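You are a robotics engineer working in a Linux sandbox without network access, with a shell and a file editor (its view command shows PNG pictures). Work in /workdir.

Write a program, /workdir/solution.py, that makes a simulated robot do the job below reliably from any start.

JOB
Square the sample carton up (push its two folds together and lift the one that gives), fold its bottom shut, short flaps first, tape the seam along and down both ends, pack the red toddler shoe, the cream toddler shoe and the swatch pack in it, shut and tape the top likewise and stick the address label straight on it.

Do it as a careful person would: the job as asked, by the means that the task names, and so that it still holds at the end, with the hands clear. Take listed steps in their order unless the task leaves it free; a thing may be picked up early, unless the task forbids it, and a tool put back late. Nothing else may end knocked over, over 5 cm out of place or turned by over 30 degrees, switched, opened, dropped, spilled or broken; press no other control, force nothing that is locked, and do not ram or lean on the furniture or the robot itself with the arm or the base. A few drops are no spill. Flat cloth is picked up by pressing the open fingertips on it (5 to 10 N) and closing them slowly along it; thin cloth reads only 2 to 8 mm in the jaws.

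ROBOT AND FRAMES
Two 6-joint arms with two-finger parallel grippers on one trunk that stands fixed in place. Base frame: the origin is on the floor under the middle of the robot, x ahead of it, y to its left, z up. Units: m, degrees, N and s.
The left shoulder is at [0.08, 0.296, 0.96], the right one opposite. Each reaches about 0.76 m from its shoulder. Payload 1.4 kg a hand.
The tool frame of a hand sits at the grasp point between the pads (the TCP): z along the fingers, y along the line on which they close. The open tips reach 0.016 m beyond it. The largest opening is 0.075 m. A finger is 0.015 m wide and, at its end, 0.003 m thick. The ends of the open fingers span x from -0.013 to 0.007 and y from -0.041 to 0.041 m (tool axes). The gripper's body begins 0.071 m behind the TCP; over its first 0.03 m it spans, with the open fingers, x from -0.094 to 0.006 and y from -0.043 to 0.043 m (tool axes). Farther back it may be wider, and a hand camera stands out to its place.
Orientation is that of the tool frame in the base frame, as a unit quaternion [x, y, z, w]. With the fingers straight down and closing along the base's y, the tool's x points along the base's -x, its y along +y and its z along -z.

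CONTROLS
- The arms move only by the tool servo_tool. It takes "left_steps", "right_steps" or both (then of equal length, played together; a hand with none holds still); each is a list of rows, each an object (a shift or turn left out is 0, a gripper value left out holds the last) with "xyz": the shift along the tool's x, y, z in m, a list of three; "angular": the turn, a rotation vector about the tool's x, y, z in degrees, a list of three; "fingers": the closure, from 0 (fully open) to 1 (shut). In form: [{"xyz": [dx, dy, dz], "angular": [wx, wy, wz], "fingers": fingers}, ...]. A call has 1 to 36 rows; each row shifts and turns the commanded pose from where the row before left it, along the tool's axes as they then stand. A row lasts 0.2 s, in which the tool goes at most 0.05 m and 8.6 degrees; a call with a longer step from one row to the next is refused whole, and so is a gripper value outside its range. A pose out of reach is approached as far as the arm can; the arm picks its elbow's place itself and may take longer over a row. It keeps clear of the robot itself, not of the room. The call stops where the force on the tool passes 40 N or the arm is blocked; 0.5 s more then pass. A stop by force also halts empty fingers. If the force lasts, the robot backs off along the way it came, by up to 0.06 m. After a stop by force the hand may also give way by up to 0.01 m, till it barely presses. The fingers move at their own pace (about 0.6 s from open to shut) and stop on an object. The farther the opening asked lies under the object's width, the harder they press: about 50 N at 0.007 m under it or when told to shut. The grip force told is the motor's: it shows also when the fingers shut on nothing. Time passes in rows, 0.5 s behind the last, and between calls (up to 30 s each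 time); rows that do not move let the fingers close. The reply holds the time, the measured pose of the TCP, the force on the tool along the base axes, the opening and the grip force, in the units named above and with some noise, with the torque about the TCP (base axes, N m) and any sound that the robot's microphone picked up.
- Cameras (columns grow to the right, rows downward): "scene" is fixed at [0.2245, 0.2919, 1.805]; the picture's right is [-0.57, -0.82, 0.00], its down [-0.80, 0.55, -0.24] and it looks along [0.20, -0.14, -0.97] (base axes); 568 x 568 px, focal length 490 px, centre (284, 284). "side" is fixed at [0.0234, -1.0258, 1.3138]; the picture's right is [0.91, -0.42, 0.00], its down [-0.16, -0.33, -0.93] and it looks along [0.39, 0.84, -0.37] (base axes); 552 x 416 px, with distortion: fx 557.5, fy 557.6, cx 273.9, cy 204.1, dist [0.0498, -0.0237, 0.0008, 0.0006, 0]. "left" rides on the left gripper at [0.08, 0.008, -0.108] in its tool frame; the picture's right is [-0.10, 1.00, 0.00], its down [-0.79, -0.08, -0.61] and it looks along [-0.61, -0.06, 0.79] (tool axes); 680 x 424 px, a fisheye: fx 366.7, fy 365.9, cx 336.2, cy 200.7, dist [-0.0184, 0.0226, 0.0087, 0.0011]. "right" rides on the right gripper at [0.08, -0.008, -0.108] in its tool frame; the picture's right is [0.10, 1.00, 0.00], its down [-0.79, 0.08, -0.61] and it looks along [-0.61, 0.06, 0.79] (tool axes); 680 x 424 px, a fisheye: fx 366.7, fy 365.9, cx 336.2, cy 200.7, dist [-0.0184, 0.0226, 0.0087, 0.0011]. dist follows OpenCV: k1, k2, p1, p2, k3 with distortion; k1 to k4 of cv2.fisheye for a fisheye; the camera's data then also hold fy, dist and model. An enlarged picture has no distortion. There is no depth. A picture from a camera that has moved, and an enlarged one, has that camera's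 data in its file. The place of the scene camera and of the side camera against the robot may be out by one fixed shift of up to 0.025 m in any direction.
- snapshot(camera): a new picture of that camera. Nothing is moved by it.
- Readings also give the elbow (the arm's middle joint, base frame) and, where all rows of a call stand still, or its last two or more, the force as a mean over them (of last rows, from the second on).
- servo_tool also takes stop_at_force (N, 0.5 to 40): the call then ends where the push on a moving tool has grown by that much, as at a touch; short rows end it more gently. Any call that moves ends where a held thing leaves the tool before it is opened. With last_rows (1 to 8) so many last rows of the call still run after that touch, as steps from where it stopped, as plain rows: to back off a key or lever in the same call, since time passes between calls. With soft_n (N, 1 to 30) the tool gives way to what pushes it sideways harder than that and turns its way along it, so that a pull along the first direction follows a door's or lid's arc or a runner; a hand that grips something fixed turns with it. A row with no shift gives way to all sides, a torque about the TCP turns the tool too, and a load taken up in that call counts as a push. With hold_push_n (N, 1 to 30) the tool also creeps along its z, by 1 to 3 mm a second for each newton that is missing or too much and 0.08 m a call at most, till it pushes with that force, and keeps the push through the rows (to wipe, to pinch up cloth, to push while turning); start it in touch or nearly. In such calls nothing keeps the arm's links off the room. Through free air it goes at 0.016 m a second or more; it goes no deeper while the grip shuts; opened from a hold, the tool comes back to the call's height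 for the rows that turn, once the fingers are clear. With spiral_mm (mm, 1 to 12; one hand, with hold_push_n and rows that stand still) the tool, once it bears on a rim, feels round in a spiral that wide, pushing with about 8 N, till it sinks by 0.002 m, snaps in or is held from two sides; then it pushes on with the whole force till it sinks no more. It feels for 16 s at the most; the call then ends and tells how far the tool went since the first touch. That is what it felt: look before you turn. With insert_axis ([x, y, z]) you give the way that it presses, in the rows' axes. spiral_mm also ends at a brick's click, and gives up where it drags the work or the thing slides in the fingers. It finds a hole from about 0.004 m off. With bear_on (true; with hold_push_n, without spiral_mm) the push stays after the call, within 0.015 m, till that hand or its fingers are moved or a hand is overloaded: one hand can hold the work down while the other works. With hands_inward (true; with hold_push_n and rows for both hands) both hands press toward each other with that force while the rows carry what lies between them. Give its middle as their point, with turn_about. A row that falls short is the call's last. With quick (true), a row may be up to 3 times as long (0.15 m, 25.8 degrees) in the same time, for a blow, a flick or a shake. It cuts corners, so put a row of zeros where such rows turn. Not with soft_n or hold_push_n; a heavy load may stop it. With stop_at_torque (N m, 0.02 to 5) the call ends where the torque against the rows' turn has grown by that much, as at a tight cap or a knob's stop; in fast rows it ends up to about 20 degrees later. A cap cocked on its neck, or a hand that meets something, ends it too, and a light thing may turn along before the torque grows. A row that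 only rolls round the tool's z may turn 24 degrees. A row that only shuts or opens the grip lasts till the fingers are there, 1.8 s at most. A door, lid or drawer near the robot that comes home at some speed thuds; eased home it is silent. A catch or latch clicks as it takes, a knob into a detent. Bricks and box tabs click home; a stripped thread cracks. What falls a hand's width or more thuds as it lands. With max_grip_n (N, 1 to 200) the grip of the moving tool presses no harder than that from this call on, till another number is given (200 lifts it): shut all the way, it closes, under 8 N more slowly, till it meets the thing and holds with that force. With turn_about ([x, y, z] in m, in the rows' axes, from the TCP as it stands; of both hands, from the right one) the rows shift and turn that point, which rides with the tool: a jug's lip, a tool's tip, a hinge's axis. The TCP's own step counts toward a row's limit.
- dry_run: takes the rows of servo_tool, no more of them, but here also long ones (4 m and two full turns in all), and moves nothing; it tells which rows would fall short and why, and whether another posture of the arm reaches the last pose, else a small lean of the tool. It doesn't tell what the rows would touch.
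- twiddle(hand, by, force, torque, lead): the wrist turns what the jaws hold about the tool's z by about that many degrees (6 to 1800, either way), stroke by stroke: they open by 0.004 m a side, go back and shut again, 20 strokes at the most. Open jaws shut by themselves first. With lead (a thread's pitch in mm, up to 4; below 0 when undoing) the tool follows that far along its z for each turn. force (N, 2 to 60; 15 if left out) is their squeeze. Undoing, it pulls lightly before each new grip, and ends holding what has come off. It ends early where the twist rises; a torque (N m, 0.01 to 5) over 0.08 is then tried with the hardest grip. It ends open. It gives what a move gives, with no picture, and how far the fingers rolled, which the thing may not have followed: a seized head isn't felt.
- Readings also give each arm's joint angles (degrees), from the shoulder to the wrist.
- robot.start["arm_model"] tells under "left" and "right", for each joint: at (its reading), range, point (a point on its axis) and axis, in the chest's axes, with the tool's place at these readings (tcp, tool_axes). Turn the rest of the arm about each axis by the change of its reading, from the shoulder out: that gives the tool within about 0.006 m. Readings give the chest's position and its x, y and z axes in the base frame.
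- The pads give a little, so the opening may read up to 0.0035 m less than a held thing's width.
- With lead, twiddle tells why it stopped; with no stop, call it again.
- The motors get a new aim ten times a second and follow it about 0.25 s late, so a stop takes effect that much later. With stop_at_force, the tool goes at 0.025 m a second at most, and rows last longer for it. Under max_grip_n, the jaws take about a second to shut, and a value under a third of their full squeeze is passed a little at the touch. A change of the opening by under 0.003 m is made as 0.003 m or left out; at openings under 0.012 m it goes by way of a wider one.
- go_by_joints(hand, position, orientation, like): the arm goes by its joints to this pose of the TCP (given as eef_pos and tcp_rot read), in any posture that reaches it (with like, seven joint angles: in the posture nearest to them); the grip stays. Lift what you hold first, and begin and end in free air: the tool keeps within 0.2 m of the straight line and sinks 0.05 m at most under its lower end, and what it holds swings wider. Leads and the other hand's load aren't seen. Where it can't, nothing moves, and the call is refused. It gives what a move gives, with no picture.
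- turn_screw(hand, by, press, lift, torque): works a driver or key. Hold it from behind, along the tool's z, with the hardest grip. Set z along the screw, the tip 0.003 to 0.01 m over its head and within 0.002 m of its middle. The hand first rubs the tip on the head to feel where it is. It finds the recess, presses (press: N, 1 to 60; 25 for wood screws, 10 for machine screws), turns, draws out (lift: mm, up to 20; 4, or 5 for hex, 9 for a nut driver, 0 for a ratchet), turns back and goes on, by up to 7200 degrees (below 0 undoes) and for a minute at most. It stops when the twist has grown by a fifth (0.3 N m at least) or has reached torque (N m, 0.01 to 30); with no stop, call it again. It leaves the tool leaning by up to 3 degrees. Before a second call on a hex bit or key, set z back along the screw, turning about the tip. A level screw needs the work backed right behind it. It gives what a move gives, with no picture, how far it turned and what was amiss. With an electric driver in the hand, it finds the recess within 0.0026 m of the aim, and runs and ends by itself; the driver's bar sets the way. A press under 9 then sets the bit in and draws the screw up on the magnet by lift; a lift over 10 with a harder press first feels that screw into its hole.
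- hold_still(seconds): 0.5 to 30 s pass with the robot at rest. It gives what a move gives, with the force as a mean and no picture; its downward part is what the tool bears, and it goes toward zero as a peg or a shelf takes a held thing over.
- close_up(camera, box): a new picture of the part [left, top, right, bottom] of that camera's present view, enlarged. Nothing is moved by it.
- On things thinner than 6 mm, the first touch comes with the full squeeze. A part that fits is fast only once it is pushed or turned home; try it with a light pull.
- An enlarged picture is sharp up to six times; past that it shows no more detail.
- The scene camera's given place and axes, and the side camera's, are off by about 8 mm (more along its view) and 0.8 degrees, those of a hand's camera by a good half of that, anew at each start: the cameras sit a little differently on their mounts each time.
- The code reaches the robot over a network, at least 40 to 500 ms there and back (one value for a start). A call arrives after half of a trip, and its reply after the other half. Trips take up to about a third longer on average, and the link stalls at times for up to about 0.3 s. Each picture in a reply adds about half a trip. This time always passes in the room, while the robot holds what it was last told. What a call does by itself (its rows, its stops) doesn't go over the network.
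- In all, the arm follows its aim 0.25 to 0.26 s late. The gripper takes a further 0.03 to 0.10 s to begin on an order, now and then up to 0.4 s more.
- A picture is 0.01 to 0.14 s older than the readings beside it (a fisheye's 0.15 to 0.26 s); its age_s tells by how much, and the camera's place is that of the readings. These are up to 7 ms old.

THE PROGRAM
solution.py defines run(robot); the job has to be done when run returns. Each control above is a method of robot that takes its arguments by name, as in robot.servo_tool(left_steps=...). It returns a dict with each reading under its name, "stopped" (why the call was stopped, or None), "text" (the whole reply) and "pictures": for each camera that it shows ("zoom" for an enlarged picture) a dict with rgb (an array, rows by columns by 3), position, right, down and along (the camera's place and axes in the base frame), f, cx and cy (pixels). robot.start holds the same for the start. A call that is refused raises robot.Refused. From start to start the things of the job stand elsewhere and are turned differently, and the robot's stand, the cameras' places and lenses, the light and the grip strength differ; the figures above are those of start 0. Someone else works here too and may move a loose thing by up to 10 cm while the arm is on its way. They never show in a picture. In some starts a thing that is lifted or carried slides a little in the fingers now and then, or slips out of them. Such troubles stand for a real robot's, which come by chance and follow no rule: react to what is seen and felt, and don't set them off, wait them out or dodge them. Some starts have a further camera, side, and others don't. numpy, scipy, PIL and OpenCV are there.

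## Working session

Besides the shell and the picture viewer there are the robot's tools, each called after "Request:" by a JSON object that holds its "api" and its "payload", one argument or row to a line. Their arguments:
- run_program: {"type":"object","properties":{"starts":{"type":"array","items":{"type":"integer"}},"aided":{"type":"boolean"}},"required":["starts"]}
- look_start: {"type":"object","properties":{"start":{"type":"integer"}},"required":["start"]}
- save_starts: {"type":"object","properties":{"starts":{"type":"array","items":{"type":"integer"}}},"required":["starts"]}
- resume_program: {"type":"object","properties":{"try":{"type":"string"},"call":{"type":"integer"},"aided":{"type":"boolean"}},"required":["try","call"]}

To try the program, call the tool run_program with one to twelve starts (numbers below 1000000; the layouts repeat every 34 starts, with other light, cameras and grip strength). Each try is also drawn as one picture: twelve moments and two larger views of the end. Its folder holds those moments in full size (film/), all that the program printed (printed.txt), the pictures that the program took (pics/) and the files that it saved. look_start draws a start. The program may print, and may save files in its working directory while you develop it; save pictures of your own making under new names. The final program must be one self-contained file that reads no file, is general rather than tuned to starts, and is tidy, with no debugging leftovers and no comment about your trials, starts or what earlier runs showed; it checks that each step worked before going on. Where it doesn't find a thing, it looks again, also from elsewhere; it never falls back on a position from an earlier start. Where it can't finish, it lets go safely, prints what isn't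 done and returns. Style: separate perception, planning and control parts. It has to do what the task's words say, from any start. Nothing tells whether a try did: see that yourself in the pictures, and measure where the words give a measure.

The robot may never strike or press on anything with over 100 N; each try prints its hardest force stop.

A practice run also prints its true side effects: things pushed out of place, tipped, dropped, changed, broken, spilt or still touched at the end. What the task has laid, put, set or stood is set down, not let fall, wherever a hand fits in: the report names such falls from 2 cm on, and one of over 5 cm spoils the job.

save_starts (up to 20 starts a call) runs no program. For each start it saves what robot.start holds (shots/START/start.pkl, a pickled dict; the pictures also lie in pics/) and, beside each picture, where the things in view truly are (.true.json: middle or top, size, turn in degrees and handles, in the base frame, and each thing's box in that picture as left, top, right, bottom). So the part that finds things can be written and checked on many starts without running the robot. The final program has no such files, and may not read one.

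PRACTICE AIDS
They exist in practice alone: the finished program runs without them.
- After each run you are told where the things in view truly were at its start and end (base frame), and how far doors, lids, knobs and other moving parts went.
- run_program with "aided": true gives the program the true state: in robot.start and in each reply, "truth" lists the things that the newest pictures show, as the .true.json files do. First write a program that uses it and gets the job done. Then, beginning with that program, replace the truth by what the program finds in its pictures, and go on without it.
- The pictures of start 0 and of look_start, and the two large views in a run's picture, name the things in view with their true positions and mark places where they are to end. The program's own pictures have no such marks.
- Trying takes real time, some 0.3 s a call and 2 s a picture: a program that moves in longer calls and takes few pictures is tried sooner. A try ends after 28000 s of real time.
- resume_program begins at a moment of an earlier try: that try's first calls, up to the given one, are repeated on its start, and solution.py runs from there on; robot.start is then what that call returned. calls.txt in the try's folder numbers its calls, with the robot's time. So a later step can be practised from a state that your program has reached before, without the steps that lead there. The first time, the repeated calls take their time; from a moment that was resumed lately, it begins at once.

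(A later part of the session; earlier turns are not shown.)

```bash
cd /workdir && sed -n 1,420p src/c_planning.py
```

```text
# ======================================================================================================
# PLANNING
# ======================================================================================================

# --- Room for the arms ---

FINGER_BALLS = np.array([(x, side * y, z, radius) for x, y, z, radius in (
    (-0.003, 0, 0.008, 0.005), (0, 0.002, -0.02, 0.006), (-0.035, 0.003, -0.02, 0.006),
    (-0.002, 0.008, -0.055, 0.01), (-0.065, 0.008, -0.055, 0.01)) for side in (1, -1)])
HAND_BALLS = np.array([(x, y, -0.087, 0.016) for x in (-0.08, -0.044, -0.008) for y in (-0.029, 0.029)]
                      + [(-0.044, 0, -0.13, 0.033), (-0.044, 0, -0.17, 0.04), (0.04, 0, -0.122, 0.012), (0.092, 0, -0.124, 0.024)])
LINK_RADII = (0.038, 0.048, 0.042, 0.04, 0.044, 0.075, 0.05, 0.05, 0.045, 0.042, 0.042)
NO_BALLS = np.zeros((0, 4))
TRUNK = Box(np.array([0, 0, 0.66]), EYE, (0.165, 0.435, 0.205))
MAST = Box(np.array([-0.06, 0, 1.3]), EYE, (0.056, 0.056, 0.5))
ROUND_TRUNK = replace(TRUNK, half=(0.185, 0.45, 0.225))
SHOULDERS = np.array([(0.08, 0.3 * side, z, 0.064) for side in (1, -1) for z in (0.88, 0.92, 0.96)])
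UNSEEN_THINGS = Box(np.array([0.55, 0, TABLE]), EYE, (0.35, 0.7, 0.08))
JOINT_MARGIN, CLEARANCE = 7, 0.014
FINGERS_DOWN = np.array([[0, -1, 0], [-1, 0, 0], [0, 0, -1.0]])


def arm_balls(hand, joints, opening, load=NO_BALLS):
    """Balls (x, y, z, radius) round an arm, from its fingertips to its shoulder, and round what it holds."""
    tcp, axes, elbow, forearm_end = forward(hand, joints)
    local = np.vstack([FINGER_BALLS, HAND_BALLS, load])
    spread = np.r_[np.resize((0.5, -0.5), len(FINGER_BALLS)), np.zeros(len(local) - len(FINGER_BALLS))][:, None] * LEFTWARD
    tool = tcp[..., None, :] + (local[:, :3] + np.asarray(opening)[..., None, None] * spread) @ np.swapaxes(axes, -1, -2)
    wrist, swing = tcp - axes @ WRIST_TO_TCP, turn(UP, -SIDE[hand] * np.asarray(joints)[..., 0])[..., 1]
    links = [wrist + np.cross(wrist - forearm_end, swing) * 0.73]
    links += [elbow + (forearm_end - elbow) * share + np.cross(forearm_end - elbow, swing) * bulge
              for share, bulge in ((1, 0), (0.8, 0.03), (0.6, 0.06), (0.4, 0.07), (0.19, 0.11), (0, 0))]
    links += [elbow + (arm_base(hand) - elbow) * share for share in (0.25, 0.5, 0.75, 1)]
    centres = np.concatenate([tool, np.stack(links, -2)], -2)
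    return np.concatenate([centres, np.broadcast_to(np.r_[local[:, 3], LINK_RADII], centres.shape[:-1])[..., None]], -1)


def balls_at(hand, aims):
    joints, _ = inverse(hand, np.array([aim.tcp for aim in aims]), np.array([aim.axes for aim in aims]))
    return arm_balls(hand, joints, [aim.opening for aim in aims])


def gap_to_boxes(balls, boxes):
    return np.min([(box.distance(balls[..., :3]) - balls[..., 3]).min(-1) for box in boxes] + [np.ones(balls.shape[:-2])], axis=0)


def gap_between(first, second):
    apart = np.linalg.norm(first[..., :, None, :3] - second[..., None, :, :3], axis=-1)
    return (apart - first[..., :, None, 3] - second[..., None, :, 3]).min((-1, -2), initial=1)


def gap_to_robot_and_table(balls):
    outer = balls[..., len(FINGER_BALLS):-9, :]
    return np.min([(outer[..., 2] - outer[..., 3]).min(-1) - TABLE, gap_to_boxes(balls[..., :-9, :], [TRUNK]), gap_to_boxes(balls, [MAST]),
                   gap_between(balls[..., :-8, :], SHOULDERS), gap_between(balls[..., :-9, :], balls[..., -4:, :]) - 0.015], axis=0)


@dataclass
class Bench:
    """What stands on the table, the table's front edge as (slope, offset), and how deep its middle is free."""
    edge: tuple
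    things: dict
    depth: float = 0.42

    def beyond_edge(self, points):
        return points[..., 0] - np.polyval(self.edge, points[..., 1])

    def boxes(self, *but):
        slope, offset = self.edge
        back = Placed(np.array([offset, 0, TABLE]), -heading_of((1, slope))).block((self.depth, 1), (-0.3, 0.1), 0, 0.15)
        return [back] + [box for name, thing in self.things.items() if name not in but for box in thing.boxes()]

    def room_for(self, carton):
        """How far the carton keeps from the other things, and its footing from the table's edge."""
        flat = isinstance(carton, FlatCarton)
        length, width = (carton.HALF, HEIGHT / 2) if flat else (LENGTH / 2, HEIGHT / 2 if carton.lying else WIDTH / 2)
        footing = carton.block((-length, length), (-width, width), 0, 0).corners()
        width += FLAP * (flat or carton.lying)
        outline = edge_points([carton.block((-length, length), (-width, width), 0.02, 0.02)])
        return [self.beyond_edge(footing).min(), min(box.distance(outline).min() for box in self.boxes()) + (0.006 if flat else -0.01)]


@dataclass
class Stroke:
    """The phases of a piece of work, each with the hands' paths.

    All of a hand but its first `bare` balls keeps off the boxes of the `work`, with a margin that is smaller by `snug`.
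    """
    phases: dict
    work: list = ()
    bare: int = len(FINGER_BALLS)
    snug: float = 0.0
    load: np.ndarray = field(default_factory=NO_BALLS.copy)
    gaps: list = ()
    result: object = None
    place: object = None
    strain: float = 0.0
    cost: float = 0.0

    @property
    def sound(self):
        return self.strain < 0.8

    def tracks(self):
        """Each hand's aims through all phases, in step."""
        tracks = {hand: [] for paths in self.phases.values() for hand in paths}
        for paths in self.phases.values():
            count = max(len(path) for path in paths.values())
            for hand, track in tracks.items():
                path = paths.get(hand) or track[-1:] or next(later[hand][:1] for later in self.phases.values() if hand in later)
                track += path + path[-1:] * (count - len(path))
        return tracks

    def strains(self, boxes):
        """For each aim and each limit: 0 while the margin is kept, 1 at the limit."""
        slacks, gaps, arms = [], [self.gaps], []
        for hand, track in self.tracks().items():
            joints, slack = inverse(hand, np.array([aim.tcp for aim in track]), np.array([aim.axes for aim in track]))
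            balls = arm_balls(hand, joints, [aim.opening for aim in track], self.load if hand == 'left' else NO_BALLS)
            own = np.concatenate([balls[:, :len(FINGER_BALLS) + len(HAND_BALLS)], balls[:, -len(LINK_RADII):]], axis=1)
            slacks.append(slack)
            gaps += [gap_to_boxes(own, boxes), gap_to_boxes(own[:, self.bare:], self.work) + self.snug, gap_to_robot_and_table(own)]
            arms.append(balls)
        if len(arms) == 2:
            gaps.append(gap_between(*arms) - 0.004)
        return np.concatenate([1 - np.concatenate(slacks) / JOINT_MARGIN, 1 - np.concatenate(gaps) / CLEARANCE]).clip(0)


def tune(build, place, bench, movable=False, but=(), **ranges):
    """The stroke build(place, **values) that best keeps its margins.

    Each range is (low, liked, high) or (low, liked, high, weight). With `movable`, the place is sought too.
    """
    if movable:
        ranges.update(dx=(-0.15, 0, 0.15), dy=(-0.15, 0, 0.15), turned=(-50, 0, 50))
    low, liked, high, weight = np.array([(*span, 1)[:4] for span in ranges.values()], float).T
    boxes = bench.boxes(*but)

    def stroke_for(x):
        values = dict(zip(ranges, low + x * (high - low)))
        spot = place.moved(values.pop('dx'), values.pop('dy'), values.pop('turned')) if movable else place
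        stroke = build(spot, **values)
        return replace(stroke, place=spot, gaps=[*stroke.gaps, *(bench.room_for(spot) if movable else ())])

    start = np.clip((liked - low) / (high - low), 0.005, 0.995)
    best = least_squares(lambda x: np.r_[stroke_for(x).strains(boxes), weight * (x - start)], start,
                         bounds=(0, 1), max_nfev=22, ftol=0.01, xtol=0.002)
    stroke = stroke_for(best.x)
    return replace(stroke, strain=stroke.strains(boxes).max(), cost=best.cost)


def cheapest(strokes):
    return min(strokes, key=lambda stroke: stroke.cost)


def best_place(plan, carton, bench):
    """Where the carton should stand for a plan and can be brought to, with the stroke that goes with it."""
    def rated(heading, ahead=0.0):
        stroke = plan(carton.moved(ahead, 0, wrap(heading - carton.heading)), bench, movable=True)
        way = np.r_[(stroke.place.centre - carton.centre)[:2], stroke.place.heading - carton.heading]
        rooms = np.array([bench.room_for(carton.moved(*way * share))[1] for share in np.linspace(0, 1, 7)])
        squeeze = max(min(rooms[0], CLEARANCE) - rooms.min(), 0) / CLEARANCE
        return replace(stroke, cost=stroke.cost + np.sum((way / (0.3, 0.3, 70)) ** 2) + 3 * squeeze ** 2)

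    best = cheapest(map(rated, (np.clip(carton.heading, -100, -80), -115, -62)))
    for ahead, heading in itertools.product((0.02, -0.03), (-80, -103, -70)):
        if best.strain > 0.6:
            best = cheapest([best, rated(heading, ahead)])
    return best


def find_route(hand, start, goal, opening, load, boxes, other):
    """A way in joint angles that keeps off the boxes and the other arm's balls, and by how much it fails to."""
    shares = np.linspace(0, 1, 31)
    blend = np.array([np.interp(shares, (0, 1 / 3, 2 / 3, 1), row) for row in np.eye(4)]).T
    reach = np.array([1, 1, 0.8, 0.6, 0.5, 0.4])

    def gaps(joints):
        balls = arm_balls(hand, joints, opening, load)
        return np.min([gap_to_boxes(balls[..., :-4, :], boxes), gap_between(balls, other), gap_to_robot_and_table(balls),
                       balls[..., 0, 2] - TABLE, np.linalg.norm((balls[..., -10, :3] - arm_base(hand))[..., :2], axis=-1) - 0.08], axis=0)

    ends = gaps(np.array([start, goal])) - 0.002

    def rate(knots):
        ways = blend @ knots
        away = [np.linalg.norm((ways - end) * reach, axis=-1) for end in (start, goal)]
        found, tcps = gaps(ways), forward(hand, ways)[0]
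        lack = (np.minimum(np.minimum(ends[0] + away[0] / 1500, ends[1] + away[1] / 1500), 0.025) - found).clip(0)
        length = np.linalg.norm(np.diff(knots, axis=1) * reach, axis=(1, 2)) + 200 * np.linalg.norm(np.diff(tcps, axis=1), axis=-1).sum(-1)
        return (lack * (1000 + 3e5 * lack)).sum(-1) + length, lack.max(-1), (min(0.004, *ends) - found.min(-1)).clip(0)

    random = np.random.default_rng(0)
    straight = np.linspace(start, goal, 4)
    tcps, axes, _, _ = forward(hand, straight)
    tries = np.repeat(straight[None], 7, axis=0)
    tries[1:, 1:3] = [inverse(hand, np.linspace(tcps[0], tcps[3], 4) + UP * lift, axes)[0][1:3] for lift in np.linspace(0, 0.2, 6)]
    for spread in (12, 25, 40, 12, 40, 25, 12, 6, 25, 12, 6, 3, 0):
        tries[1:, 1:3] = tries[1:, 1:3].clip(JOINT_LOW + (30, 50, 5, 5, 5, 5), JOINT_HIGH - (60, 5, 5, 5, 5, 5))
        costs, lacks, fails = rate(tries)
        best = costs.argmin()
        if lacks[best] < 0.004 and len(tries) == 7 or not spread:
            return blend @ tries[best], fails[best]
        tries = straight + (tries[best] - straight) * np.r_[1, random.uniform(0.6, 1.1, 29)][:, None, None]
        tries[1:, 1:3] += spread * (random.normal(size=(29, 1, 6)) + random.normal(size=(29, 2, 6)) / 2) * random.uniform(size=(29, 1, 6))


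def aim_of(hand, joints, like):
    tcp, axes, _, _ = forward(hand, joints)
    return replace(like, point=tcp + axes @ like.at, axes=axes)


def aside(hand, swing):
    """The hand drawn back beside its shoulder, swung outward by so much."""
    return aim_of(hand, np.array([-swing, -8, 100, 76, 90, -40]), Aim(ZERO, EYE))


def hand_axes(place, hand, pitch=0.0, lean=0.0, roll=0.0):
    """Fingers down at the work: pitched away from the robot, the hand leant to its own side, its camera rolled outward."""
    side = SIDE[hand]
    return place.axes @ turn(AHEAD, pitch) @ turn(LEFTWARD, -side * lean) @ yaw(-side * roll) @ FINGERS_DOWN


def both(aim, *keys, hands=tuple(SIDE)):
    return {hand: [aim(hand, *key) for key in keys] for hand in hands}


def of_hand(hand, left, right):
    return left if hand == 'left' else right


# --- Looking with the hands ---

def line_of_sight(distance):
    return np.array([0.08, 0, -0.108]) + distance * np.array([-0.42, 0, 0.91])


def plan_peek(spot, bench, work):
    """The nearer hand's camera looks down on a spot of the table."""
    hand = 'left' if spot[1] > 0 else 'right'

    def build(place, distance, **angles):
        aim = Aim(place.centre, hand_axes(place, hand, **angles), FULL_OPENING, at=line_of_sight(distance))
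        return Stroke({'come': {hand: [aim]}}, [UNSEEN_THINGS, *work], 0)

    return tune(build, Placed(at_height(spot, TABLE), -90), bench, distance=(0.28, 0.42, 0.48), pitch=(-20, 0, 40), lean=(-30, 0, 30))


def plan_sight(flat, bench, pitch, lean, roll):
    """Both hands' cameras look at the flat carton."""
    def build(place, distance, apart, nearer, **angles):
        def aim(hand):
            axes = hand_axes(place, hand, *(angles[f'{hand}_{name}'] for name in ('pitch', 'lean', 'roll')))
            return Aim(place.spot(-SIDE[hand] * apart, -nearer, TABLE), axes, FULL_OPENING, at=line_of_sight(distance))

        return Stroke({'come': both(aim, ())},
                      [place.block((-0.5, 0.5), (-0.3, 0.3), 0, 0.08), place.block((-0.012, 0.012), (-1, 1), 0, 1), ROUND_TRUNK], 0)

    angles = {f'{hand}_{name}': (angle - 25, angle, angle + 25, 2) for hand in SIDE
              for name, angle in (('pitch', pitch), ('lean', lean), ('roll', roll))}
    return tune(build, Placed(flat.centre, -90), bench, distance=(0.24, 0.32, 0.36), apart=(0, 0.04, 0.12), nearer=(-0.06, 0, 0.1), **angles)


# --- The flat carton ---

def plan_drag(flat, bench, goal):
    """Two fingertips press on the flat carton and slide it toward the goal."""
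    def build(flat, share, line, apart, nearer, pitch, lean):
        def state(part):
            return flat.moved(*(goal.centre - flat.centre)[:2] * part * share, (goal.heading - flat.heading) * part * share)

        def aim(hand, part, height, force):
            grip = Placed(state(part).centre, line + state(part).heading - state(0.5).heading)
            axes = hand_axes(Placed(ZERO, -90), hand, pitch, lean)
            return Aim(grip.spot(-SIDE[hand] * apart, -nearer, TABLE + height), axes, push=-UP * force)

        phases = {'come': both(aim, (0, 0.1, 0), (0, 0.025, 0)),
                  'press': both(aim, (0, 0.011, 0), (0, 0.011, 3)),
                  'pull': both(aim, *[(min(part / 6, 1), 0.011, 3) for part in range(1, 10)]),
                  'go': both(aim, (1, 0.1, 0))}
        return Stroke(phases, result=state(1))

    return tune(build, flat, bench, share=(0.3, 1, 1, 3), line=(-130, -90, -50), apart=(0.07, 0.11, 0.115),
                nearer=(-0.02, 0, 0.02), pitch=(-10, 10, 35), lean=(0, 15, 35))


def plan_square(flat, bench, movable=False):
    """The left tip stops the fold that stays down; the right one lifts the other and takes the tube past square."""
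    face = np.array([0, 0.008, -0.016])

    def build(flat, pitch, lean, across, slide):
        along = flat.along

        def aim(hand, x, z, lean, push=ZERO, at=TIPS):
            axes = turn(flat.across, -SIDE[hand] * lean) @ hand_axes(flat, hand, pitch)
            return Aim(flat.spot(x - flat.HALF, across, TABLE + z), axes, push=push, at=at)

        def pair(*rows):
            return {'left': [left for left, _ in rows], 'right': [right for _, right in rows]}

        def beside(z, push=ZERO):
            return aim('left', -0.011, z, 0, push), aim('right', 0.425, z, 0, push)

        def squeeze(force, z, up):
            return aim('left', 0.005, 0, lean, along * force - UP * 2), aim('right', 0.418, z, 0, UP * up - along * force)

        def rise(angle, force, inward=0, outward=lean, at=TIPS):
            c, s = cos_sin(angle)
            push = (along + UP * WIDTH * s / (LENGTH + WIDTH * c)) * force
            shift, climb = (slide * min(angle - 55, 35) / 35, 0.015) if at is face and angle >= 55 else (0, 0)
            x, z = (0.242, 0.007) if at is face else (0.246, -0.004)
            return (aim('left', 0.005 + shift + climb * c / s, climb, outward, push),
                    aim('right', x + shift + WIDTH * c, z + WIDTH * s, -inward, -push, at))

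        def over(angle, inward, press, pull=1.1):
            c, s = cos_sin(angle + 2)
            push = (UP * c - along * s) * pull - (along * c + UP * s) * press
            return aim('right', 0.242 + slide + WIDTH * c, 0.007 + WIDTH * s, -inward, push, face)

        back = over(110, 15, 0, 0)
        away = aim('left', slide - 0.17, 0.16, 20)
        phases = {
            'come': pair(beside(0.13), beside(0.07), beside(0.045), beside(0.015)),
            'touch': pair(beside(0, -UP * 2)),
            'close': pair(squeeze(6, 0, -2)),
            'lift': pair(squeeze(10, 0, 0), squeeze(10, 0.02, 2)),
            'press': pair(squeeze(18, 0.02, 1), squeeze(25, 0.022, 2)),
            'raise': pair(rise(14, 22), rise(20, 17), rise(30, 12)),
            'open': pair(rise(42, 7), rise(55, 3), rise(70, 2), rise(80, 1.5), *[rise(angle, 0) for angle in (60, 40, 25, 15)]),
            'regrip': {'left': [aim('left', -0.001, 0, lean)],
                       'right': [rise(15, 0)[1].shifted(along * 0.015), rise(20, 0, at=face)[1].shifted(along * 0.016)]},
            'erect': pair(*[rise(*row, at=face) for row in ((22, 3), (35, 2.5), (48, 2), (55, 1.5, 5), (65, 1.5, 12),
                                                            (78, 1.5, 22, 28), (90, 1.5, 32, 35), (97, 1.5, 35, 38))]),
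            'bear': {'right': [over(95, 35, 3)]},
            'yield': {'left': [aim('left', slide - 0.025, 0.04, 38), away]},
            'overbend': {'right': [over(110, 35, 2), over(125, 30, 1.5), over(140, 20, 1), over(150, 15, 0.5)]},
            'ease': {'right': [over(140, 15, 0), over(125, 15, 0), over(110, 15, 0)]},
            'go': {'right': [back.shifted(UP * 0.07 + along * 0.03)]}}
        landing = np.array([(*path[2].point, 0.012) for path in phases['come'].values()])[:, None]
        rising = np.array([(*flat.spot(flat.HALF - 0.01, out, TABLE + 0.07), 0.008) for out in np.linspace(-1, 1, 12) * (HEIGHT / 2 + FLAP)])
        return Stroke(phases, bench.things['gun'].boxes(), bare=0, snug=0.014,
                      gaps=[*gap_to_boxes(landing, bench.boxes()), gap_to_boxes(rising, bench.things['label'].sheet())],
                      result=Carton(flat.spot(LENGTH / 2 + slide - flat.HALF, 0, TABLE), flat.heading, lying=True))

    return tune(build, flat, bench, movable, ['gun'], pitch=(0, 10, 32, 2), lean=(21, 24, 27, 2), across=(-0.025, 0, 0.025),
                slide=(0.09, 0.12, 0.13))


# --- Moving the squared carton ---

def plan_stand(carton, bench, goal):
    """The tube is too limp to be squeezed, so one hand stands it up by its upper long flap; it comes down close to the goal."""
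    def build(carton, hand, first, last, lean, along, room, pull, goal_x, goal_y, goal_turn):
        after = Carton(goal.centre, goal.heading, shear=-7.0).moved(goal_x, goal_y, goal_turn)
        height, length = 2 * (carton.middle[2] - TABLE) - BOARD / 2, HEIGHT + 2 * FLAP

        def footing(angle):
            """The far lower edge, on which the tube rolls."""
            start, end = carton.spot(0, length / 2, TABLE), after.spot(0.01, -WIDTH / 2 - BOARD, TABLE)
            share = np.interp(angle, (9, 40, 90 - last), (0, pull, 1))
            return Placed(start + (end - start) * share, carton.heading + (after.heading - carton.heading) * share)

        def aim(angle, up=0.0, opening=0.0, back=0.0):
            c, s = cos_sin(angle)
            edge, reach = footing(angle), length - 0.015
            axes = hand_axes(edge, hand, np.clip(90 - angle, last, first), lean, 90)
            return Aim(edge.spot(-SIDE[hand] * along, height * s - reach * c, TABLE + height * c + reach * s + up) - axes[:, 2] * back, axes, opening, at=ZERO)

        phases = {'come': [aim(0, up, 0.06, 0.02 + (0.015 + room) / cos_sin(lean)[0]) for up in (0.04, 0)],
                  'grasp': [aim(0, 0, 0.06)],
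                  'hook': [aim(4, 0.004, 0.035), aim(9, 0, 0.02)],
                  'swing': [aim(angle, 0.012 * (angle > 95 - first)) for angle in np.linspace(18, 90 - last, 8)] + [aim(90 - last, -0.003)],
                  'set': [aim(90 - last, 0, 0.03), aim(90, 0, 0.03)],
                  'go': [aim(90, 0.025, 0.04, 0.065)]}
        far_corners = np.array([(*footing(angle).spot(end * LENGTH / 2, height * cos_sin(angle)[1], TABLE + 0.14), 0)
                                for end in (-1, 1) for angle in (9, 25, 40)])
        body = gap_to_boxes(balls_at(hand, phases['grasp'])[:, len(FINGER_BALLS):], carton.boxes())
        return Stroke({name: {hand: path} for name, path in phases.items()}, result=after,
                      gaps=[*bench.room_for(after), gap_to_boxes(far_corners, bench.boxes()) + 0.03, *body - 0.008, room - 0.02])

    return cheapest(tune(partial(build, hand=hand), carton, bench, first=(62, 78, 85, 2), last=(0, 0, 22, 2), lean=(-10, 25, 46, 0.5),
                         along=(0, 0.01, 0.05), room=(0.015, 0.04, 0.04), pull=(0.2, 0.45, 0.9, 0.5), goal_x=(-0.08, 0, 0.08, 2),
                         goal_y=(-0.08, 0, 0.08, 2), goal_turn=(-30, 0, 30, 2)) for hand in SIDE)


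def plan_tip(carton, bench, goal, movable=False):
    """Both hands squeeze the end walls and turn the carton's near side up; it comes down close to the goal."""
    def build(carton, first, short, left_lean, right_lean, goal_x, goal_y, goal_turn):
        after = replace(carton.tipped(), centre=goal.centre, heading=goal.heading).moved(goal_x, goal_y, goal_turn)
        start, end = carton.balance_point, after.balance_point
        low, high = start[2] - TABLE, end[2] - TABLE

        def aim(hand, angle, lift, gap, force, ease=0):
            c, s = cos_sin(angle)
            share = min(1, angle / (90 - short))
            frame = Placed(ZERO, carton.heading + (after.heading - carton.heading) * share)
            rest = cos_sin(max(angle, 90 - short))
            pin = start + (end + after.across * (low * rest[1] - high * rest[0] - low) - start) * share
            inward = frame.along * SIDE[hand]
            axes = hand_axes(frame, hand, first - (90 - short) * share + ease, of_hand(hand, left_lean, right_lean))
            return Aim(at_height(pin, TABLE + low * c + high * s + lift) - inward * (LENGTH / 2 + 0.005 + gap), axes, push=inward * force)

        phases = {'come': both(aim, (0, 0.08, 0.045, 0, -15), (0, 0, 0.02, 0)),
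                  'squeeze': both(aim, (0, 0, 0, 0), (0, 0, 0, 11)),
                  'work': both(aim, *[(angle, 0.025, 0, 11) for angle in np.linspace(0, 90 - short, 7)],
                               *[(90 - short * part, -0.004, 0, 11) for part in (1, 0.5, 0)]),
                  'ease': both(aim, (90, 0, 0, 0), (90, 0, 0.025, 0)),
                  'go': both(aim, (90, 0.04, 0.05, 0, 15))}
        return Stroke(phases, gaps=bench.room_for(after), result=after)

    return tune(build, carton, bench, movable, first=(45, 67, 85), short=(0, 2, 22, 1.5), left_lean=(15, 42, 52), right_lean=(15, 42, 52),
                goal_x=(-0.08, 0, 0.08, 2), goal_y=(-0.08, 0, 0.08, 2), goal_turn=(-30, 0, 30, 2))


def plan_shift(carton, bench, goal):
    """Both hands squeeze two opposite walls and take the carton toward the goal, as far round as they can."""
    def build(carton, quarters, most, share, **angles):
        half = (WIDTH if quarters % 2 else LENGTH) / 2 + 0.006
        height = carton.middle[2] if carton.lying else carton.rim - 0.028
```

```bash
cd /workdir && sed -n 420,835p src/c_planning.py
```

```text
        height = carton.middle[2] if carton.lying else carton.rim - 0.028
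        lift = 0.012 if carton.lower == OPEN else 0.003

        def state(part):
            return carton.moved(*(goal.centre - carton.centre)[:2] * part, most * part * share)

        def aim(hand, part, up, gap, force):
            frame = Placed(state(part).centre, state(part).heading + 90 * quarters)
            lean = angles[hand + '_lean'] * (1 - part) + angles[hand + '_last_lean'] * part
            return Aim(frame.spot(-SIDE[hand] * (half + gap), 0, height + up), hand_axes(frame, hand, angles[hand + '_pitch'], lean),
                       push=frame.along * SIDE[hand] * force)

        phases = {'come': both(aim, (0, 0.04, 0.035, 0), (0, 0, 0.02, 0)),
                  'squeeze': both(aim, (0, 0, 0, 0), (0, 0, 0, 7)),
                  'work': both(aim, *[(part, lift, 0, 7) for part in np.linspace(0, 1, 9)], (1, -0.002, 0, 7)),
                  'ease': both(aim, (1, 0, 0, 0), (1, 0, 0.02, 0)),
                  'go': both(aim, (1, 0.04, 0.035, 0))}
        return Stroke(phases, result=state(1))

    least = 12 if carton.upper == SHUT else 24
    angles = {f'{hand}_{name}': span for hand in SIDE for name, span in (
        ('pitch', (-35, 10, 55, 0.5)), ('lean', (least, 30, 55, 0.5)), ('last_lean', (least, 30, 55, 0.5)))}
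    whole, strokes = goal.heading - carton.heading, []
    for quarters in range(0, 4, 2 if carton.lying else 1):
        line = wrap(carton.heading + 90 * quarters + 75) - 75
        if abs(line + 75) < (90 if carton.lying else 62):
            most = np.clip(line + whole, min(line, -135), max(line, -20)) - line
            stroke = tune(partial(build, quarters=quarters, most=most), carton, bench, share=(0, 1, 1, 3), **angles)
            strokes.append(replace(stroke, cost=stroke.cost + abs(goal.heading - stroke.result.heading) / 15))
    return cheapest(strokes)


def turning_spot(liked, bench):
    """The nearest spot at which the carton can turn without sweeping into anything."""
    boxes, radius = bench.boxes(), math.hypot(LENGTH, WIDTH) / 2 + CLEARANCE

    def lacks(shift):
        spot = at_height(liked[:2] + shift, TABLE + 0.02)
        return [5 * max(radius - box.distance(spot), 0) for box in boxes] + list(shift)

    return liked + (*least_squares(lacks, np.zeros(2), bounds=(-0.05, 0.05), x_scale=0.01).x, 0)


# --- Flaps ---

OUTER_CORNER = np.array([0.005, 0, 0.016])
LONG_FLAP_FORCES = ((0, 0), (3, 3), (8, 5.5), (15, 8), (30, 8.5), (45, 8), (60, 7), (75, 6.5), (90, 7))
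LONG_FLAP_POSTURES = {'left_pitch': (10, 30, 40), 'right_pitch': (0, 12, 30), 'left_lean': (30, 42, 50), 'right_lean': (25, 42, 50)}


def plan_bend(carton, bench):
    """The outer fingers' pads, which do not skid, bend the short flaps in between the long ones; that squares and stiffens the tube."""
    def build(carton, left_pitch, right_pitch, across):
        def aim(hand, angle, force, gap=BOARD, up=0.0):
            point, folding = carton.on_flap(-SIDE[hand] * carton.along, angle, 0.058, gap)
            axes = hand_axes(carton, hand, of_hand(hand, left_pitch, right_pitch), 6 + angle / 4)
            return Aim(point + carton.across * (across + SIDE[hand] * 0.0012 * carton.shear) + UP * up, axes, 0.04, folding * force,
                       np.array([-0.003, SIDE[hand] * 0.02, 0.016]))

        phases = {'come': both(aim, (0, 0, 0.022, 0.06), (0, 0, 0.018)),
                  'work': both(aim, *[(angle, min(angle / 8, 4)) for angle in range(0, 91, 15)]),
                  'ease': both(aim, (75, 1), (55, 0)),
                  'go': both(aim, (50, 0, BOARD, 0.065))}
        return Stroke(phases, replace(carton, upper=(170, 0, 0)).boxes(), 0, 0.004, result=replace(carton, upper=(48, 0, 0), shear=0.0))

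    return tune(build, carton, bench, left_pitch=(0, 8, 30), right_pitch=(0, 8, 30), across=(-0.035, -0.015, 0.01))


def plan_short_flaps(carton, bench, bend, backing=None, movable=False):
    """Each hand folds the short flap at its end by `bend` degrees, unless it is `backing` its wall against the other hand.
    Two fingertips at each end keep the tube square meanwhile."""
    def build(carton, left_pitch, right_pitch, lean, across, radius):
        def aim(hand, angle, force, gap=0.004, out=0):
            if hand == backing:
                angle, force, out = 0, 0.7 * force * max(cos_sin(angle)[0], 0), -0.015 - radius
            point, folding = carton.on_flap(-SIDE[hand] * carton.along, angle, radius + out, gap)
            leaning = np.interp(angle, (0, 90, 135, 160), (42, lean, 15, 8))
            axes = hand_axes(carton, hand, of_hand(hand, left_pitch, right_pitch), leaning, 90)
            return Aim(point + carton.across * across, axes, 0.055, folding * force, OUTER_CORNER)

        rest = 0.6 * bend
        phases = {'come': both(aim, (0, 0, 0.055, 0.005), (0, 0, 0.025)),
                  'work': both(aim, *[(angle, min(angle / 15, 3 + angle / 100)) for angle in np.linspace(0, bend, 9)]),
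                  'ease': both(aim, (0.85 * bend, 3), (0.7 * bend, 1), (0.55 * bend, 0)),
                  'go': both(aim, (0.55 * bend, 0, 0.04, -0.015), (25, 0, 0.05, 0.025))}
        return Stroke(phases, replace(carton, upper=(170, 0, 0)).boxes(), result=replace(carton, upper=(rest, 0, 0)))

    return tune(build, carton, bench, movable, left_pitch=(0, 2, 30), right_pitch=(0, 2, 30), lean=(22, 26, 36),
                across=(-0.02, 0, 0.025), radius=(0.054, 0.06, 0.063))


def long_flap_aim(carton, hand, pitch, lean, along, angle, force, gap=0.006, radius=0.065):
    """The left hand works the near long flap and the right hand the far one."""
    point, folding = carton.on_flap(-SIDE[hand] * carton.across, angle, radius, gap)
    axes = hand_axes(carton, hand, pitch - angle / 12, lean, 90)
    rest = carton.upper[of_hand(hand, 1, 2)]
    force = np.clip(0.17 * (angle - rest), 0, force) if rest else force
    return Aim(point - SIDE[hand] * carton.along * along, axes, push=folding * force)


def plan_long_flaps(carton, bench, movable=False):
    """Both long flaps are folded at once, over short flaps that stay down."""
    def build(carton, left_pitch, right_pitch, left_lean, right_lean, along):
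        def aim(hand, *key):
            return long_flap_aim(carton, hand, *of_hand(hand, (left_pitch, left_lean), (right_pitch, right_lean)), along, *key)

        phases = {'come': both(aim, (0, 0, 0.03, 0.1), (0, 0, 0.029, 0.062)),
                  'work': both(aim, *LONG_FLAP_FORCES),
                  'ease': both(aim, (75, 2), (50, 0), (30, 0)),
                  'go': both(aim, (20, 0, 0.01, 0.085))}
        gaps = gap_to_boxes(balls_at('right', phases['come']['right']), carton.boxes()) - 0.002
        return Stroke(phases, gaps=gaps, result=replace(carton, upper=SPRUNG))

    return tune(build, carton, bench, movable, along=(0, 0, 0.012, 2), **{**LONG_FLAP_POSTURES, 'right_pitch': (0, 12, 28, 2)})


def second_flap_stroke(carton, left_pitch, right_pitch, left_lean, right_lean):
    """One hand bears on the long flap that is further down, which keeps the carton still while the other hand folds the second."""
    _, near, far = carton.upper
    (bearer, folder), first = ('left', 'right') if near > far else ('right', 'left'), max(near, far)

    def aim(hand, *key):
        posture = of_hand(hand, (left_pitch, left_lean), (right_pitch, right_lean))
        return long_flap_aim(carton, hand, *posture, 0.035 if hand == bearer else -0.005, *key)

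    def bear(angle, force, against=ZERO):
        return replace(aim(bearer, angle, 0, 0.006, 0.06), push=-UP * force - 0.6 * at_height(against, 0))

    folding = [aim(folder, *key) for key in LONG_FLAP_FORCES]
    phases = {'come over': {bearer: [bear(first - 8, 0).shifted(UP * up) for up in (0.05, 0.02)]},
              'press': {bearer: [bear(first, 0), bear(60, 8), bear(75, 11), bear(90, 18)]},
              'come round': {folder: [aim(folder, 0, 0, 0.03, 0.1), aim(folder, 0, 0, 0.025, 0.062)]},
              'fold': {folder: folding, bearer: [bear(90, 18, aim.push) for aim in folding]},
              'ease': both(aim, (90, 6), (75, 2), (50, 0), (30, 0)),
              'go': both(aim, (20, 0, 0.01, 0.085))}
    sweep = [box for angle in (30, 50, 70) for box in replace(carton, upper=(90, *of_hand(folder, (angle, 90), (90, angle)))).boxes()
             if box.centre[2] > carton.top]
    return Stroke(phases, gaps=gap_to_boxes(balls_at(bearer, phases['press'][bearer][-1:]), sweep), result=replace(carton, upper=SPRUNG))


def plan_second_flap(carton, bench, movable=False):
    return tune(second_flap_stroke, carton, bench, movable, **LONG_FLAP_POSTURES)


def astride_aim(carton, hand, lean, along, angle, press=0.0, hold=0.0, gap=0.0, back=0.0):
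    """The lower fingertip stays on one spot of the short flap and the upper pad on the far flap's edge, for neither slides."""
    depth = 0.0565
    tip = carton.spot(0, WIDTH / 2 - 0.0355, carton.rim - 0.003)
    edge, folding = carton.on_flap(carton.across, angle, FLAP, 0)
    span = math.sqrt(np.sum((edge - tip) ** 2) - depth ** 2)
    pitch = heading_of(((edge - tip)[2], (tip - edge) @ carton.across)) + heading_of((depth, span))
    axes, down = hand_axes(carton, hand, pitch, lean, 90), turn(carton.along, pitch) @ -UP
    opening = min(span - 0.002 + gap, FULL_OPENING)
    upper = LEFTWARD * np.sign(axes[2, 1]) * opening / 2
    push = -UP * np.interp(angle, (30, 60), (6, 4.5)) - carton.across * np.interp(angle, (0, 10, 18, 32), (0, 1.6, 1.6, 0.3))
    return Aim(edge - folding * gap - SIDE[hand] * carton.along * along - axes[:, 2] * back, axes, opening, push * press,
               OUTER_CORNER + upper - axes.T @ down * depth, -hold, OUTER_CORNER - upper)


def plan_straddle(carton, bench, movable=False):
    """For short flaps that spring up: the lower fingertips hold them down while the closing jaws fold the far flap over them.
    Then the right hand takes that flap over, and the left one folds the near flap."""
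    def build(carton, last, lean, along, **postures):
        def astride(hand, *key):
            return astride_aim(carton, hand, lean, along, *key)

        def away(hand):
            out = astride(hand, last, 0, 0, 0.008, 0.075)
            return [astride(hand, last, 0, 0, 0.008, 0.004), out, out.shifted(UP * 0.05)]

        second = second_flap_stroke(replace(carton, upper=(90, 0, last)), **postures)
        press = second.phases.pop('press')['right']
        phases = {'come': both(astride, (0, 0, 0, 0.04, 0.095), (0, 0, 0, 0.033, 0.055)),
                  'hold': both(astride, (0, 0, 0, 0.01, 0.03), (0, 0, 4, 0.003)),
                  'work': both(astride, *[(angle, min(angle / 10, 1), 4) for angle in np.linspace(0, last, 12)]),
                  'leave': {'left': [astride('left', last, 1.9, 4)], 'right': away('right')},
                  'come over': second.phases.pop('come over'),
                  'take over': {'right': press[:2]},
                  'yield': {'left': away('left')},
                  'press': {'right': press[2:]},
                  **second.phases}
        bodies = np.array([balls_at(hand, path[-1:])[0, len(FINGER_BALLS):] for hand, path in phases['work'].items()])
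        return replace(second, phases=phases, gaps=[*gap_to_boxes(bodies, carton.boxes()) + 0.008, *second.gaps])

    return tune(build, carton, bench, movable, last=(54, 58, 59, 2), lean=(36, 44, 54), along=(0.072, 0.08, 0.088), **LONG_FLAP_POSTURES)


# --- Taping ---

@dataclass(frozen=True)
class Hold:
    """Where the middle and the axes of a held thing lie in the tool's frame."""
    middle: np.ndarray
    axes: np.ndarray

    @staticmethod
    def at(point, tilt, lean=0, roll=0):
        """The hold of a tool that grips this point of the thing from above, its fingers tilted toward the thing's x and leant about it."""
        tool = turn(AHEAD, lean) @ turn(LEFTWARD, -tilt) @ yaw(roll) @ np.diag([-1.0, 1, -1])
        return Hold(-tool.T @ point, tool.T)

    @property
    def grip(self):
        """The point of the thing that lies between the pads."""
        return -self.middle @ self.axes

    def pose(self, tcp, axes):
        """The thing's middle and axes at this pose of the tool."""
        return tcp + axes @ self.middle, axes @ self.axes

    def bearing(self, thing, share):
        return {'weight': thing.WEIGHT * share, 'weight_at': self.middle + self.axes @ thing.WEIGHT_AT}

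    def balls(self, balls):
        balls = np.array(balls, float)
        return np.column_stack([self.middle + balls[:, :3] @ self.axes.T, balls[:, 3]])

    def aim(self, point, axes, of=ZERO, **more):
        """The aim that brings the thing's point `of` there and gives the thing these axes."""
        return Aim(point, axes @ self.axes.T, at=self.middle + self.axes @ of, **more)


GUN_BALLS = [(*Gun.ROLL, 0.06), (*Gun.ROLLER + (0, 0, 0.016), 0.014), (*Gun.ROLLER - (0, 0, 0.016), 0.014),
             (0.105, -0.025, 0, 0.032), (-0.14, Gun.HANDLE[1], 0, 0.02), (-0.1, Gun.HANDLE[1], 0, 0.02)]
SEAM_SWAY, LEG_SWAY = 0.002, -0.005


def gun_aim(tilt, point, axes, of=ZERO, borne=1.0, **more):
    hold = Hold.at(Gun.GRIP, tilt)
    return hold.aim(point, axes, of, **hold.bearing(Gun, borne), **more)


def gun_phases(gun, tilt):
    def aim(up, borne=0.0, opening=0.055):
        return gun_aim(tilt, gun.point(ZERO) + UP * up, gun.axes, borne=borne, opening=opening)

    return {'reach': {'left': [aim(0.1), aim(0.05)]}, 'grasp': {'left': [aim(0)]}, 'lift': {'left': [aim(0.014, 1, 0), aim(0.07, 1, 0)]}}


def plan_carry_gun(carton, bench, home, rolled, movable):
    """The gun is taken by its handle, rolled by so much and set down as near to its home as the arm allows."""
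    gun = bench.things['gun']
    deeper = replace(bench, depth=max(bench.depth, bench.beyond_edge(edge_points(gun.handle())).max() + 0.03))

    def build(carton, flip, grip, short, tilt, lean, goal_x, goal_y, goal_turn):
        after = replace(home.moved(goal_x, goal_y, goal_turn), cant=gun.cant + rolled, pitch=0 if rolled else gun.pitch)
        hold = Hold.at((grip, Gun.HANDLE[1], 0) + turn(AHEAD, lean - gun.cant) @ UP * short, tilt, lean - gun.cant, flip)

        def aim(gun, up, borne=0.0, opening=0.0, back=0.0):
            held = hold.aim(gun.point(hold.grip) + UP * up, gun.frame, hold.grip, opening=opening, **hold.bearing(Gun, borne))
            return held.shifted(-held.axes[:, 2] * back)

        phases = {'reach': [aim(gun, 0.03, 0, 0.06, 0.09), aim(gun, 0.006, 0, 0.06, 0.05)],
                  'grasp': [aim(gun, 0, 0, 0.06)],
                  'lift': [aim(gun, 0.016, 1, back=3 * short), aim(gun, 0.07, 1, back=3 * short)],
                  'over': [aim(after, 0.07, 1)],
                  'lay': [aim(after, 0.01, 1), aim(after, 0)],
                  'go': [aim(after, 0, 0, 0.06), aim(after, 0.004, 0, 0.06, 0.05), aim(after, 0.03, 0, 0.06, 0.09)]}
        lowest, outline = balls_at('left', phases['grasp'] + phases['go'][:1]), edge_points(after.boxes(), 2)
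        closing = balls_at('left', [aim(gun, 0, 0, opening) for opening in (0.06, 0.04, 0.025)])
        gaps = [*(lowest[..., 2].min(-1) - TABLE + 0.012), *(gap_to_boxes(closing, gun.boxes()[1:] + gun.plate()) + 0.006 * (not gun.cant)),
                min(box.distance(outline).min() for box in bench.boxes('gun') + carton.boxes()), bench.beyond_edge(after.centre) - 0.08]
        return Stroke({name: {'left': path} for name, path in phases.items()}, carton.boxes(), 0, load=hold.balls(GUN_BALLS),
                      gaps=gaps, result=after)

    return cheapest(tune(partial(build, flip=flip), carton, deeper, movable, ['gun'], grip=(-0.105, -0.08 if gun.cant else -0.066, -0.056),
                         short=(0, 0, 0.022 if gun.pitch else 0.01), tilt=(-50, 20, 60), lean=(-70, 0, 70, 3),
                         goal_x=(-0.15, 0, 0.1), goal_y=(-0.1, 0, 0.15), goal_turn=(-150, 0, 150, 2)) for flip in (0, 180))


def plan_fetch_gun(carton, bench, home, movable=False):
    """A fallen gun is brought home. If the arm has room, it is rolled so far that it topples onto the next rest toward its proper side."""
    gun = bench.things['gun']
    plain = plan_carry_gun(carton, bench, home, 0, movable)
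    if not gun.cant:
        return plain
    rolling = plan_carry_gun(carton, bench, home, {90: -62, 180: 86, 270: 62}[gun.cant], movable)
    return rolling if rolling.sound or plain.result.is_like(gun) else plain


def tape_phases(carton, tilt, top_angle, leg_angle, lean, along):
    """The right hand holds the flaps down; the roller runs from past the seam's middle to the left end and down the wall."""
    out = -carton.along

    def holder(up, opening, force, against=0):
        return Aim(carton.spot(along, 0, carton.top + up), hand_axes(carton, 'right', 0, lean, 90), opening, out * against - UP * force)

    def roller(run, up, angle, push=ZERO):
        c, s = cos_sin(angle)
        head, side = -UP * c - out * s, UP * s - out * c
        point = carton.spot(-run, SEAM_SWAY if run < LENGTH / 2 else LEG_SWAY, carton.top + up)
        return gun_aim(tilt, point, np.column_stack([head, side, np.cross(head, side)]), Gun.ROLLER, push=push)

    radius = Gun.ROLLER_RADIUS
    wall = LENGTH / 2 + BOARD + radius
    return {'come': {'right': [holder(0.09, FULL_OPENING, 0), holder(0.055, FULL_OPENING, 0)]},
            'hold': {'right': [holder(0.03, FULL_OPENING, 0), holder(0.015, 0.064, 7), holder(0.002, 0.056, 15)]},
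            'over': {'left': [roller(0.03, 0.07, top_angle + 4), roller(-0.02, 0.035, top_angle)]},
            'press': {'left': [roller(-0.02, radius, top_angle), roller(-0.02, radius, top_angle, -UP * 10)]},
            'seam': {'left': [roller(0.045, radius, top_angle, -UP * 10)]},
            'end': {'left': [roller(0.117, radius, top_angle, -UP * 10)]},
            'round': {'left': [roller(0.117, radius + 0.002, top_angle), roller(wall + 0.024, radius + 0.002, leg_angle),
                               roller(wall + 0.024, -0.003, leg_angle)]},
            'lean': {'left': [roller(wall, -0.003, leg_angle, -out * force) for force in (0, 8)],
                     'right': [holder(0.002, 0.056, 15), holder(0.002, 0.056, 17, 5)]},
            'leg': {'left': [roller(wall, -depth, leg_angle, -out * 8) for depth in (0.016, 0.03, 0.044, 0.057)]},
            'ease': {'left': [roller(wall, -0.057, leg_angle)], 'right': [holder(0.002, 0.056, 15)]},
            'cut': {'left': [roller(wall + 0.02, -0.057, leg_angle), roller(0.26, -0.04, leg_angle + 6)]},
            'go': {'left': [roller(0.25, 0.03, leg_angle + 8)]},
            'release': {'right': [holder(0.002, 0.056, 0), holder(0.05, 0.056, 0)]}}


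def plan_tape(carton, bench, movable=False):
    """Its result is the fingers' tilt on the gun, and the maker of the taping phases for any tilt."""
    def build(carton, tilt, **values):
        maker = partial(tape_phases, carton, **values)
        *taping, release = maker(tilt).items()
        phases = dict([*taping, *gun_phases(bench.things['gun'], tilt).items(), release])
        return Stroke(phases, replace(carton, upper=SHUT).boxes(), load=Hold.at(Gun.GRIP, tilt).balls(GUN_BALLS), result=(tilt, maker))

    return tune(build, carton, bench, movable, ['gun'], tilt=(18, 21, 38, 2), top_angle=(42, 62, 76), leg_angle=(45, 62, 76),
                lean=(20, 38, 48), along=(0.07, 0.085, 0.1))


# --- Packing ---

def plan_pack(carton, bench, name, spot, heelward, sway, movable=False):
    """Takes a thing by its sides and sets it down lengthwise in the carton, at spot = (along, across).
    If the hand has to be more upright in there than at the grip, one end lands first and the thing swivels in the jaws."""
    def build(carton, flip, tilt, inner_tilt, lean, grip, level, inset):
        thing = bench.things[name].moved(0, 0, flip)
        length, _, height = thing.SIZE
        hold = Hold.at(np.array([grip * cos_sin(flip)[0], 0, max(0.004, 0.021 - height / 2)]), tilt)
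        middle = bench.things[name].spot(0, sway, TABLE + height / 2 + 0.03 * abs(cos_sin(lean)[1]))
        taken = hold.aim(middle, thing.axes @ turn(AHEAD, lean), opening=FULL_OPENING)
        upward = unit(UP - taken.axes[:, 2])

        def inside(up, opening=0.0):
            along = np.interp(up, (0.008, 0.03, 0.06, 0.125, 0.155), spot[0] - np.array([0, 0.004, inset, inset, 0.035]))
            across = spot[1] * np.interp(up, (0.06, 0.12), (1, 0.3))
            axes = carton.axes @ turn(LEFTWARD, tilt - inner_tilt - np.interp(up, (0.14, 0.2), (0, level)))
            return hold.aim(carton.spot(along, across, TABLE + 2 * BOARD + height / 2 + up), axes, opening=opening)

        clear = 0.205 + length / 2 * abs(cos_sin(tilt - inner_tilt - level)[1])
        phases = {'reach': [taken.shifted(upward * 0.1), taken.shifted(upward * 0.06)],
                  'grasp': [taken.shifted(upward * 0.025), taken],
                  'lift': [taken.shifted(UP * 0.02, opening=0), taken.shifted(upward * 0.1, opening=0)],
                  'over': [inside(clear)],
                  'lower': [inside(up) for up in (0.155, 0.125, 0.095, 0.06, 0.03, 0.008)],
                  'set': [inside(0)],
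                  'go': [inside(up, thing.GRIPPED[1] + 0.003) for up in (0.005, 0.03, 0.06, 0.125, 0.155, 0.2)]}
        load = hold.balls([(x, 0, 0, height / 2 + 0.008) for x in np.linspace(-1, 1, 4) * (length / 2 - 0.015)])
        outside, within = np.split(balls_at('left', sum(phases.values(), []))[:, len(FINGER_BALLS):], [6])
        return Stroke({phase: {'left': path} for phase, path in phases.items()}, load=load, result=hold,
                      gaps=[*gap_to_boxes(outside, [carton.hollow()]), *gap_to_boxes(within, carton.surround()) + 0.006])

    return cheapest(tune(partial(build, flip=flip), carton, bench, movable, [name], tilt=(0, 14, 42, 2), inner_tilt=(3, 20, 32),
                         lean=(-22, 0, 22, 3), grip=np.subtract(bench.things[name].GRIPS, heelward), level=(0, 0, 25),
                         inset=(0.004, 0.022, 0.024)) for flip in (0, 180))


# --- The label ---

PINCH = np.array([-0.003, 0, 0.012])


def label_on(carton, along, across=-0.039):
    return Label(carton.spot(along, across, carton.top + 0.002), carton.heading)


def press_aim(label, hand, pitch, lean, opening, along, up, force=0):
    return Aim(label.spot(along, 0, label.centre[2] + up), hand_axes(label, hand, pitch, lean, 90), opening, -UP * force, OUTER_CORNER)


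def plan_label(carton, bench, bite, movable=False):
    """The right hand pinches `bite` of the label's free end and lays it along the near flap; the left one pins it there."""
    label = bench.things['label']

    def build(carton, flip, skew, dip, last_dip, along, pitch, lean):
        laid = label_on(carton, along)
        pin = partial(press_aim, laid, 'left', pitch, lean, 0.0, -0.005)

        def pinch(label, dip, back, up, opening=0.0, force=0):
            c, s = cos_sin(dip)
            way = yaw(skew) @ -label.along
            point = label.spot(label.HALF[0] - bite + 0.006 * abs(cos_sin(skew)[1]), 0.026 * cos_sin(skew)[1], label.centre[2] + up)
            return Aim(point - way * back, tool_axes(way * c - UP * s, y=UP * flip), opening, -UP * force, PINCH)

        phases = {'reach': {'right': [pinch(label, dip, 0.028, 0.05, 0.03), pinch(label, dip, 0.03, 0, 0.03)]},
                  'grasp': {'right': [pinch(label, dip, 0, 0, 0.03)]},
                  'lift': {'right': [pinch(label, dip, 0, up).shifted(label.along * out)
                                     for up, out in ((0.015, 0.01), (0.04, 0.025), (0.11, 0.02))]},
                  'over': {'right': [pinch(laid, dip, 0, 0.1)]},
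                  'lay': {'right': [pinch(laid, dip, 0, 0.085), pinch(laid, dip, 0, 0.045), pinch(laid, last_dip, 0, 0.022)]},
                  'touch': {'right': [pinch(laid, last_dip, 0, 0.01), pinch(laid, last_dip, 0, 0.005, force=1.5)]},
                  'near': {'left': [pin(0.06), pin(0.025)]},
                  'pin': {'left': [pin(0), pin(0, 6)]},
                  'go': {'right': [pinch(laid, last_dip, back, up, 0.011) for back, up in ((0, 0.008), (0.035, 0.008), (0.09, 0.05))]},
                  'unpin': {'left': [pin(0), pin(0.04)]}}
        return Stroke(phases, carton.boxes() + label.boxes()[1:], 6, result=along)

    return cheapest(tune(partial(build, flip=flip), carton, bench, movable, ['label'], skew=skews, dip=(8, 15, 42, 2), last_dip=(20, 30, 42),
                         along=(-0.01, 0, 0.045), pitch=(0, 10, 30), lean=(15, 35, 45))
                    for flip, skews in ((1, (-90, 0, 40)), (1, (-100, -70, -30)), (-1, (-40, 60, 100))))


def plan_press_label(carton, bench, spot, movable=False):
    """Two fingertips dab the label down from its middle to both ends."""
    def build(carton, hand, lean):
        dab = partial(press_aim, label_on(carton, *spot), hand, 0, lean, 0.04)
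        return Stroke({'come': {hand: [dab(0, 0.06), dab(0, 0.025)]},
                       'work': {hand: [dab(along, up, force) for along in (0, -0.022, -0.045, 0.022, 0.045)
                                       for up, force in ((0.015, 0), (0, 0), (0, 8), (0, 8), (0, 0), (0.015, 0))]},
                       'go': {hand: [dab(0.045, 0.06)]}}, carton.boxes(), 6, result=carton)

    return cheapest(tune(partial(build, hand=hand), carton, bench, movable, lean=(10, 30, 48)) for hand in SIDE)
```

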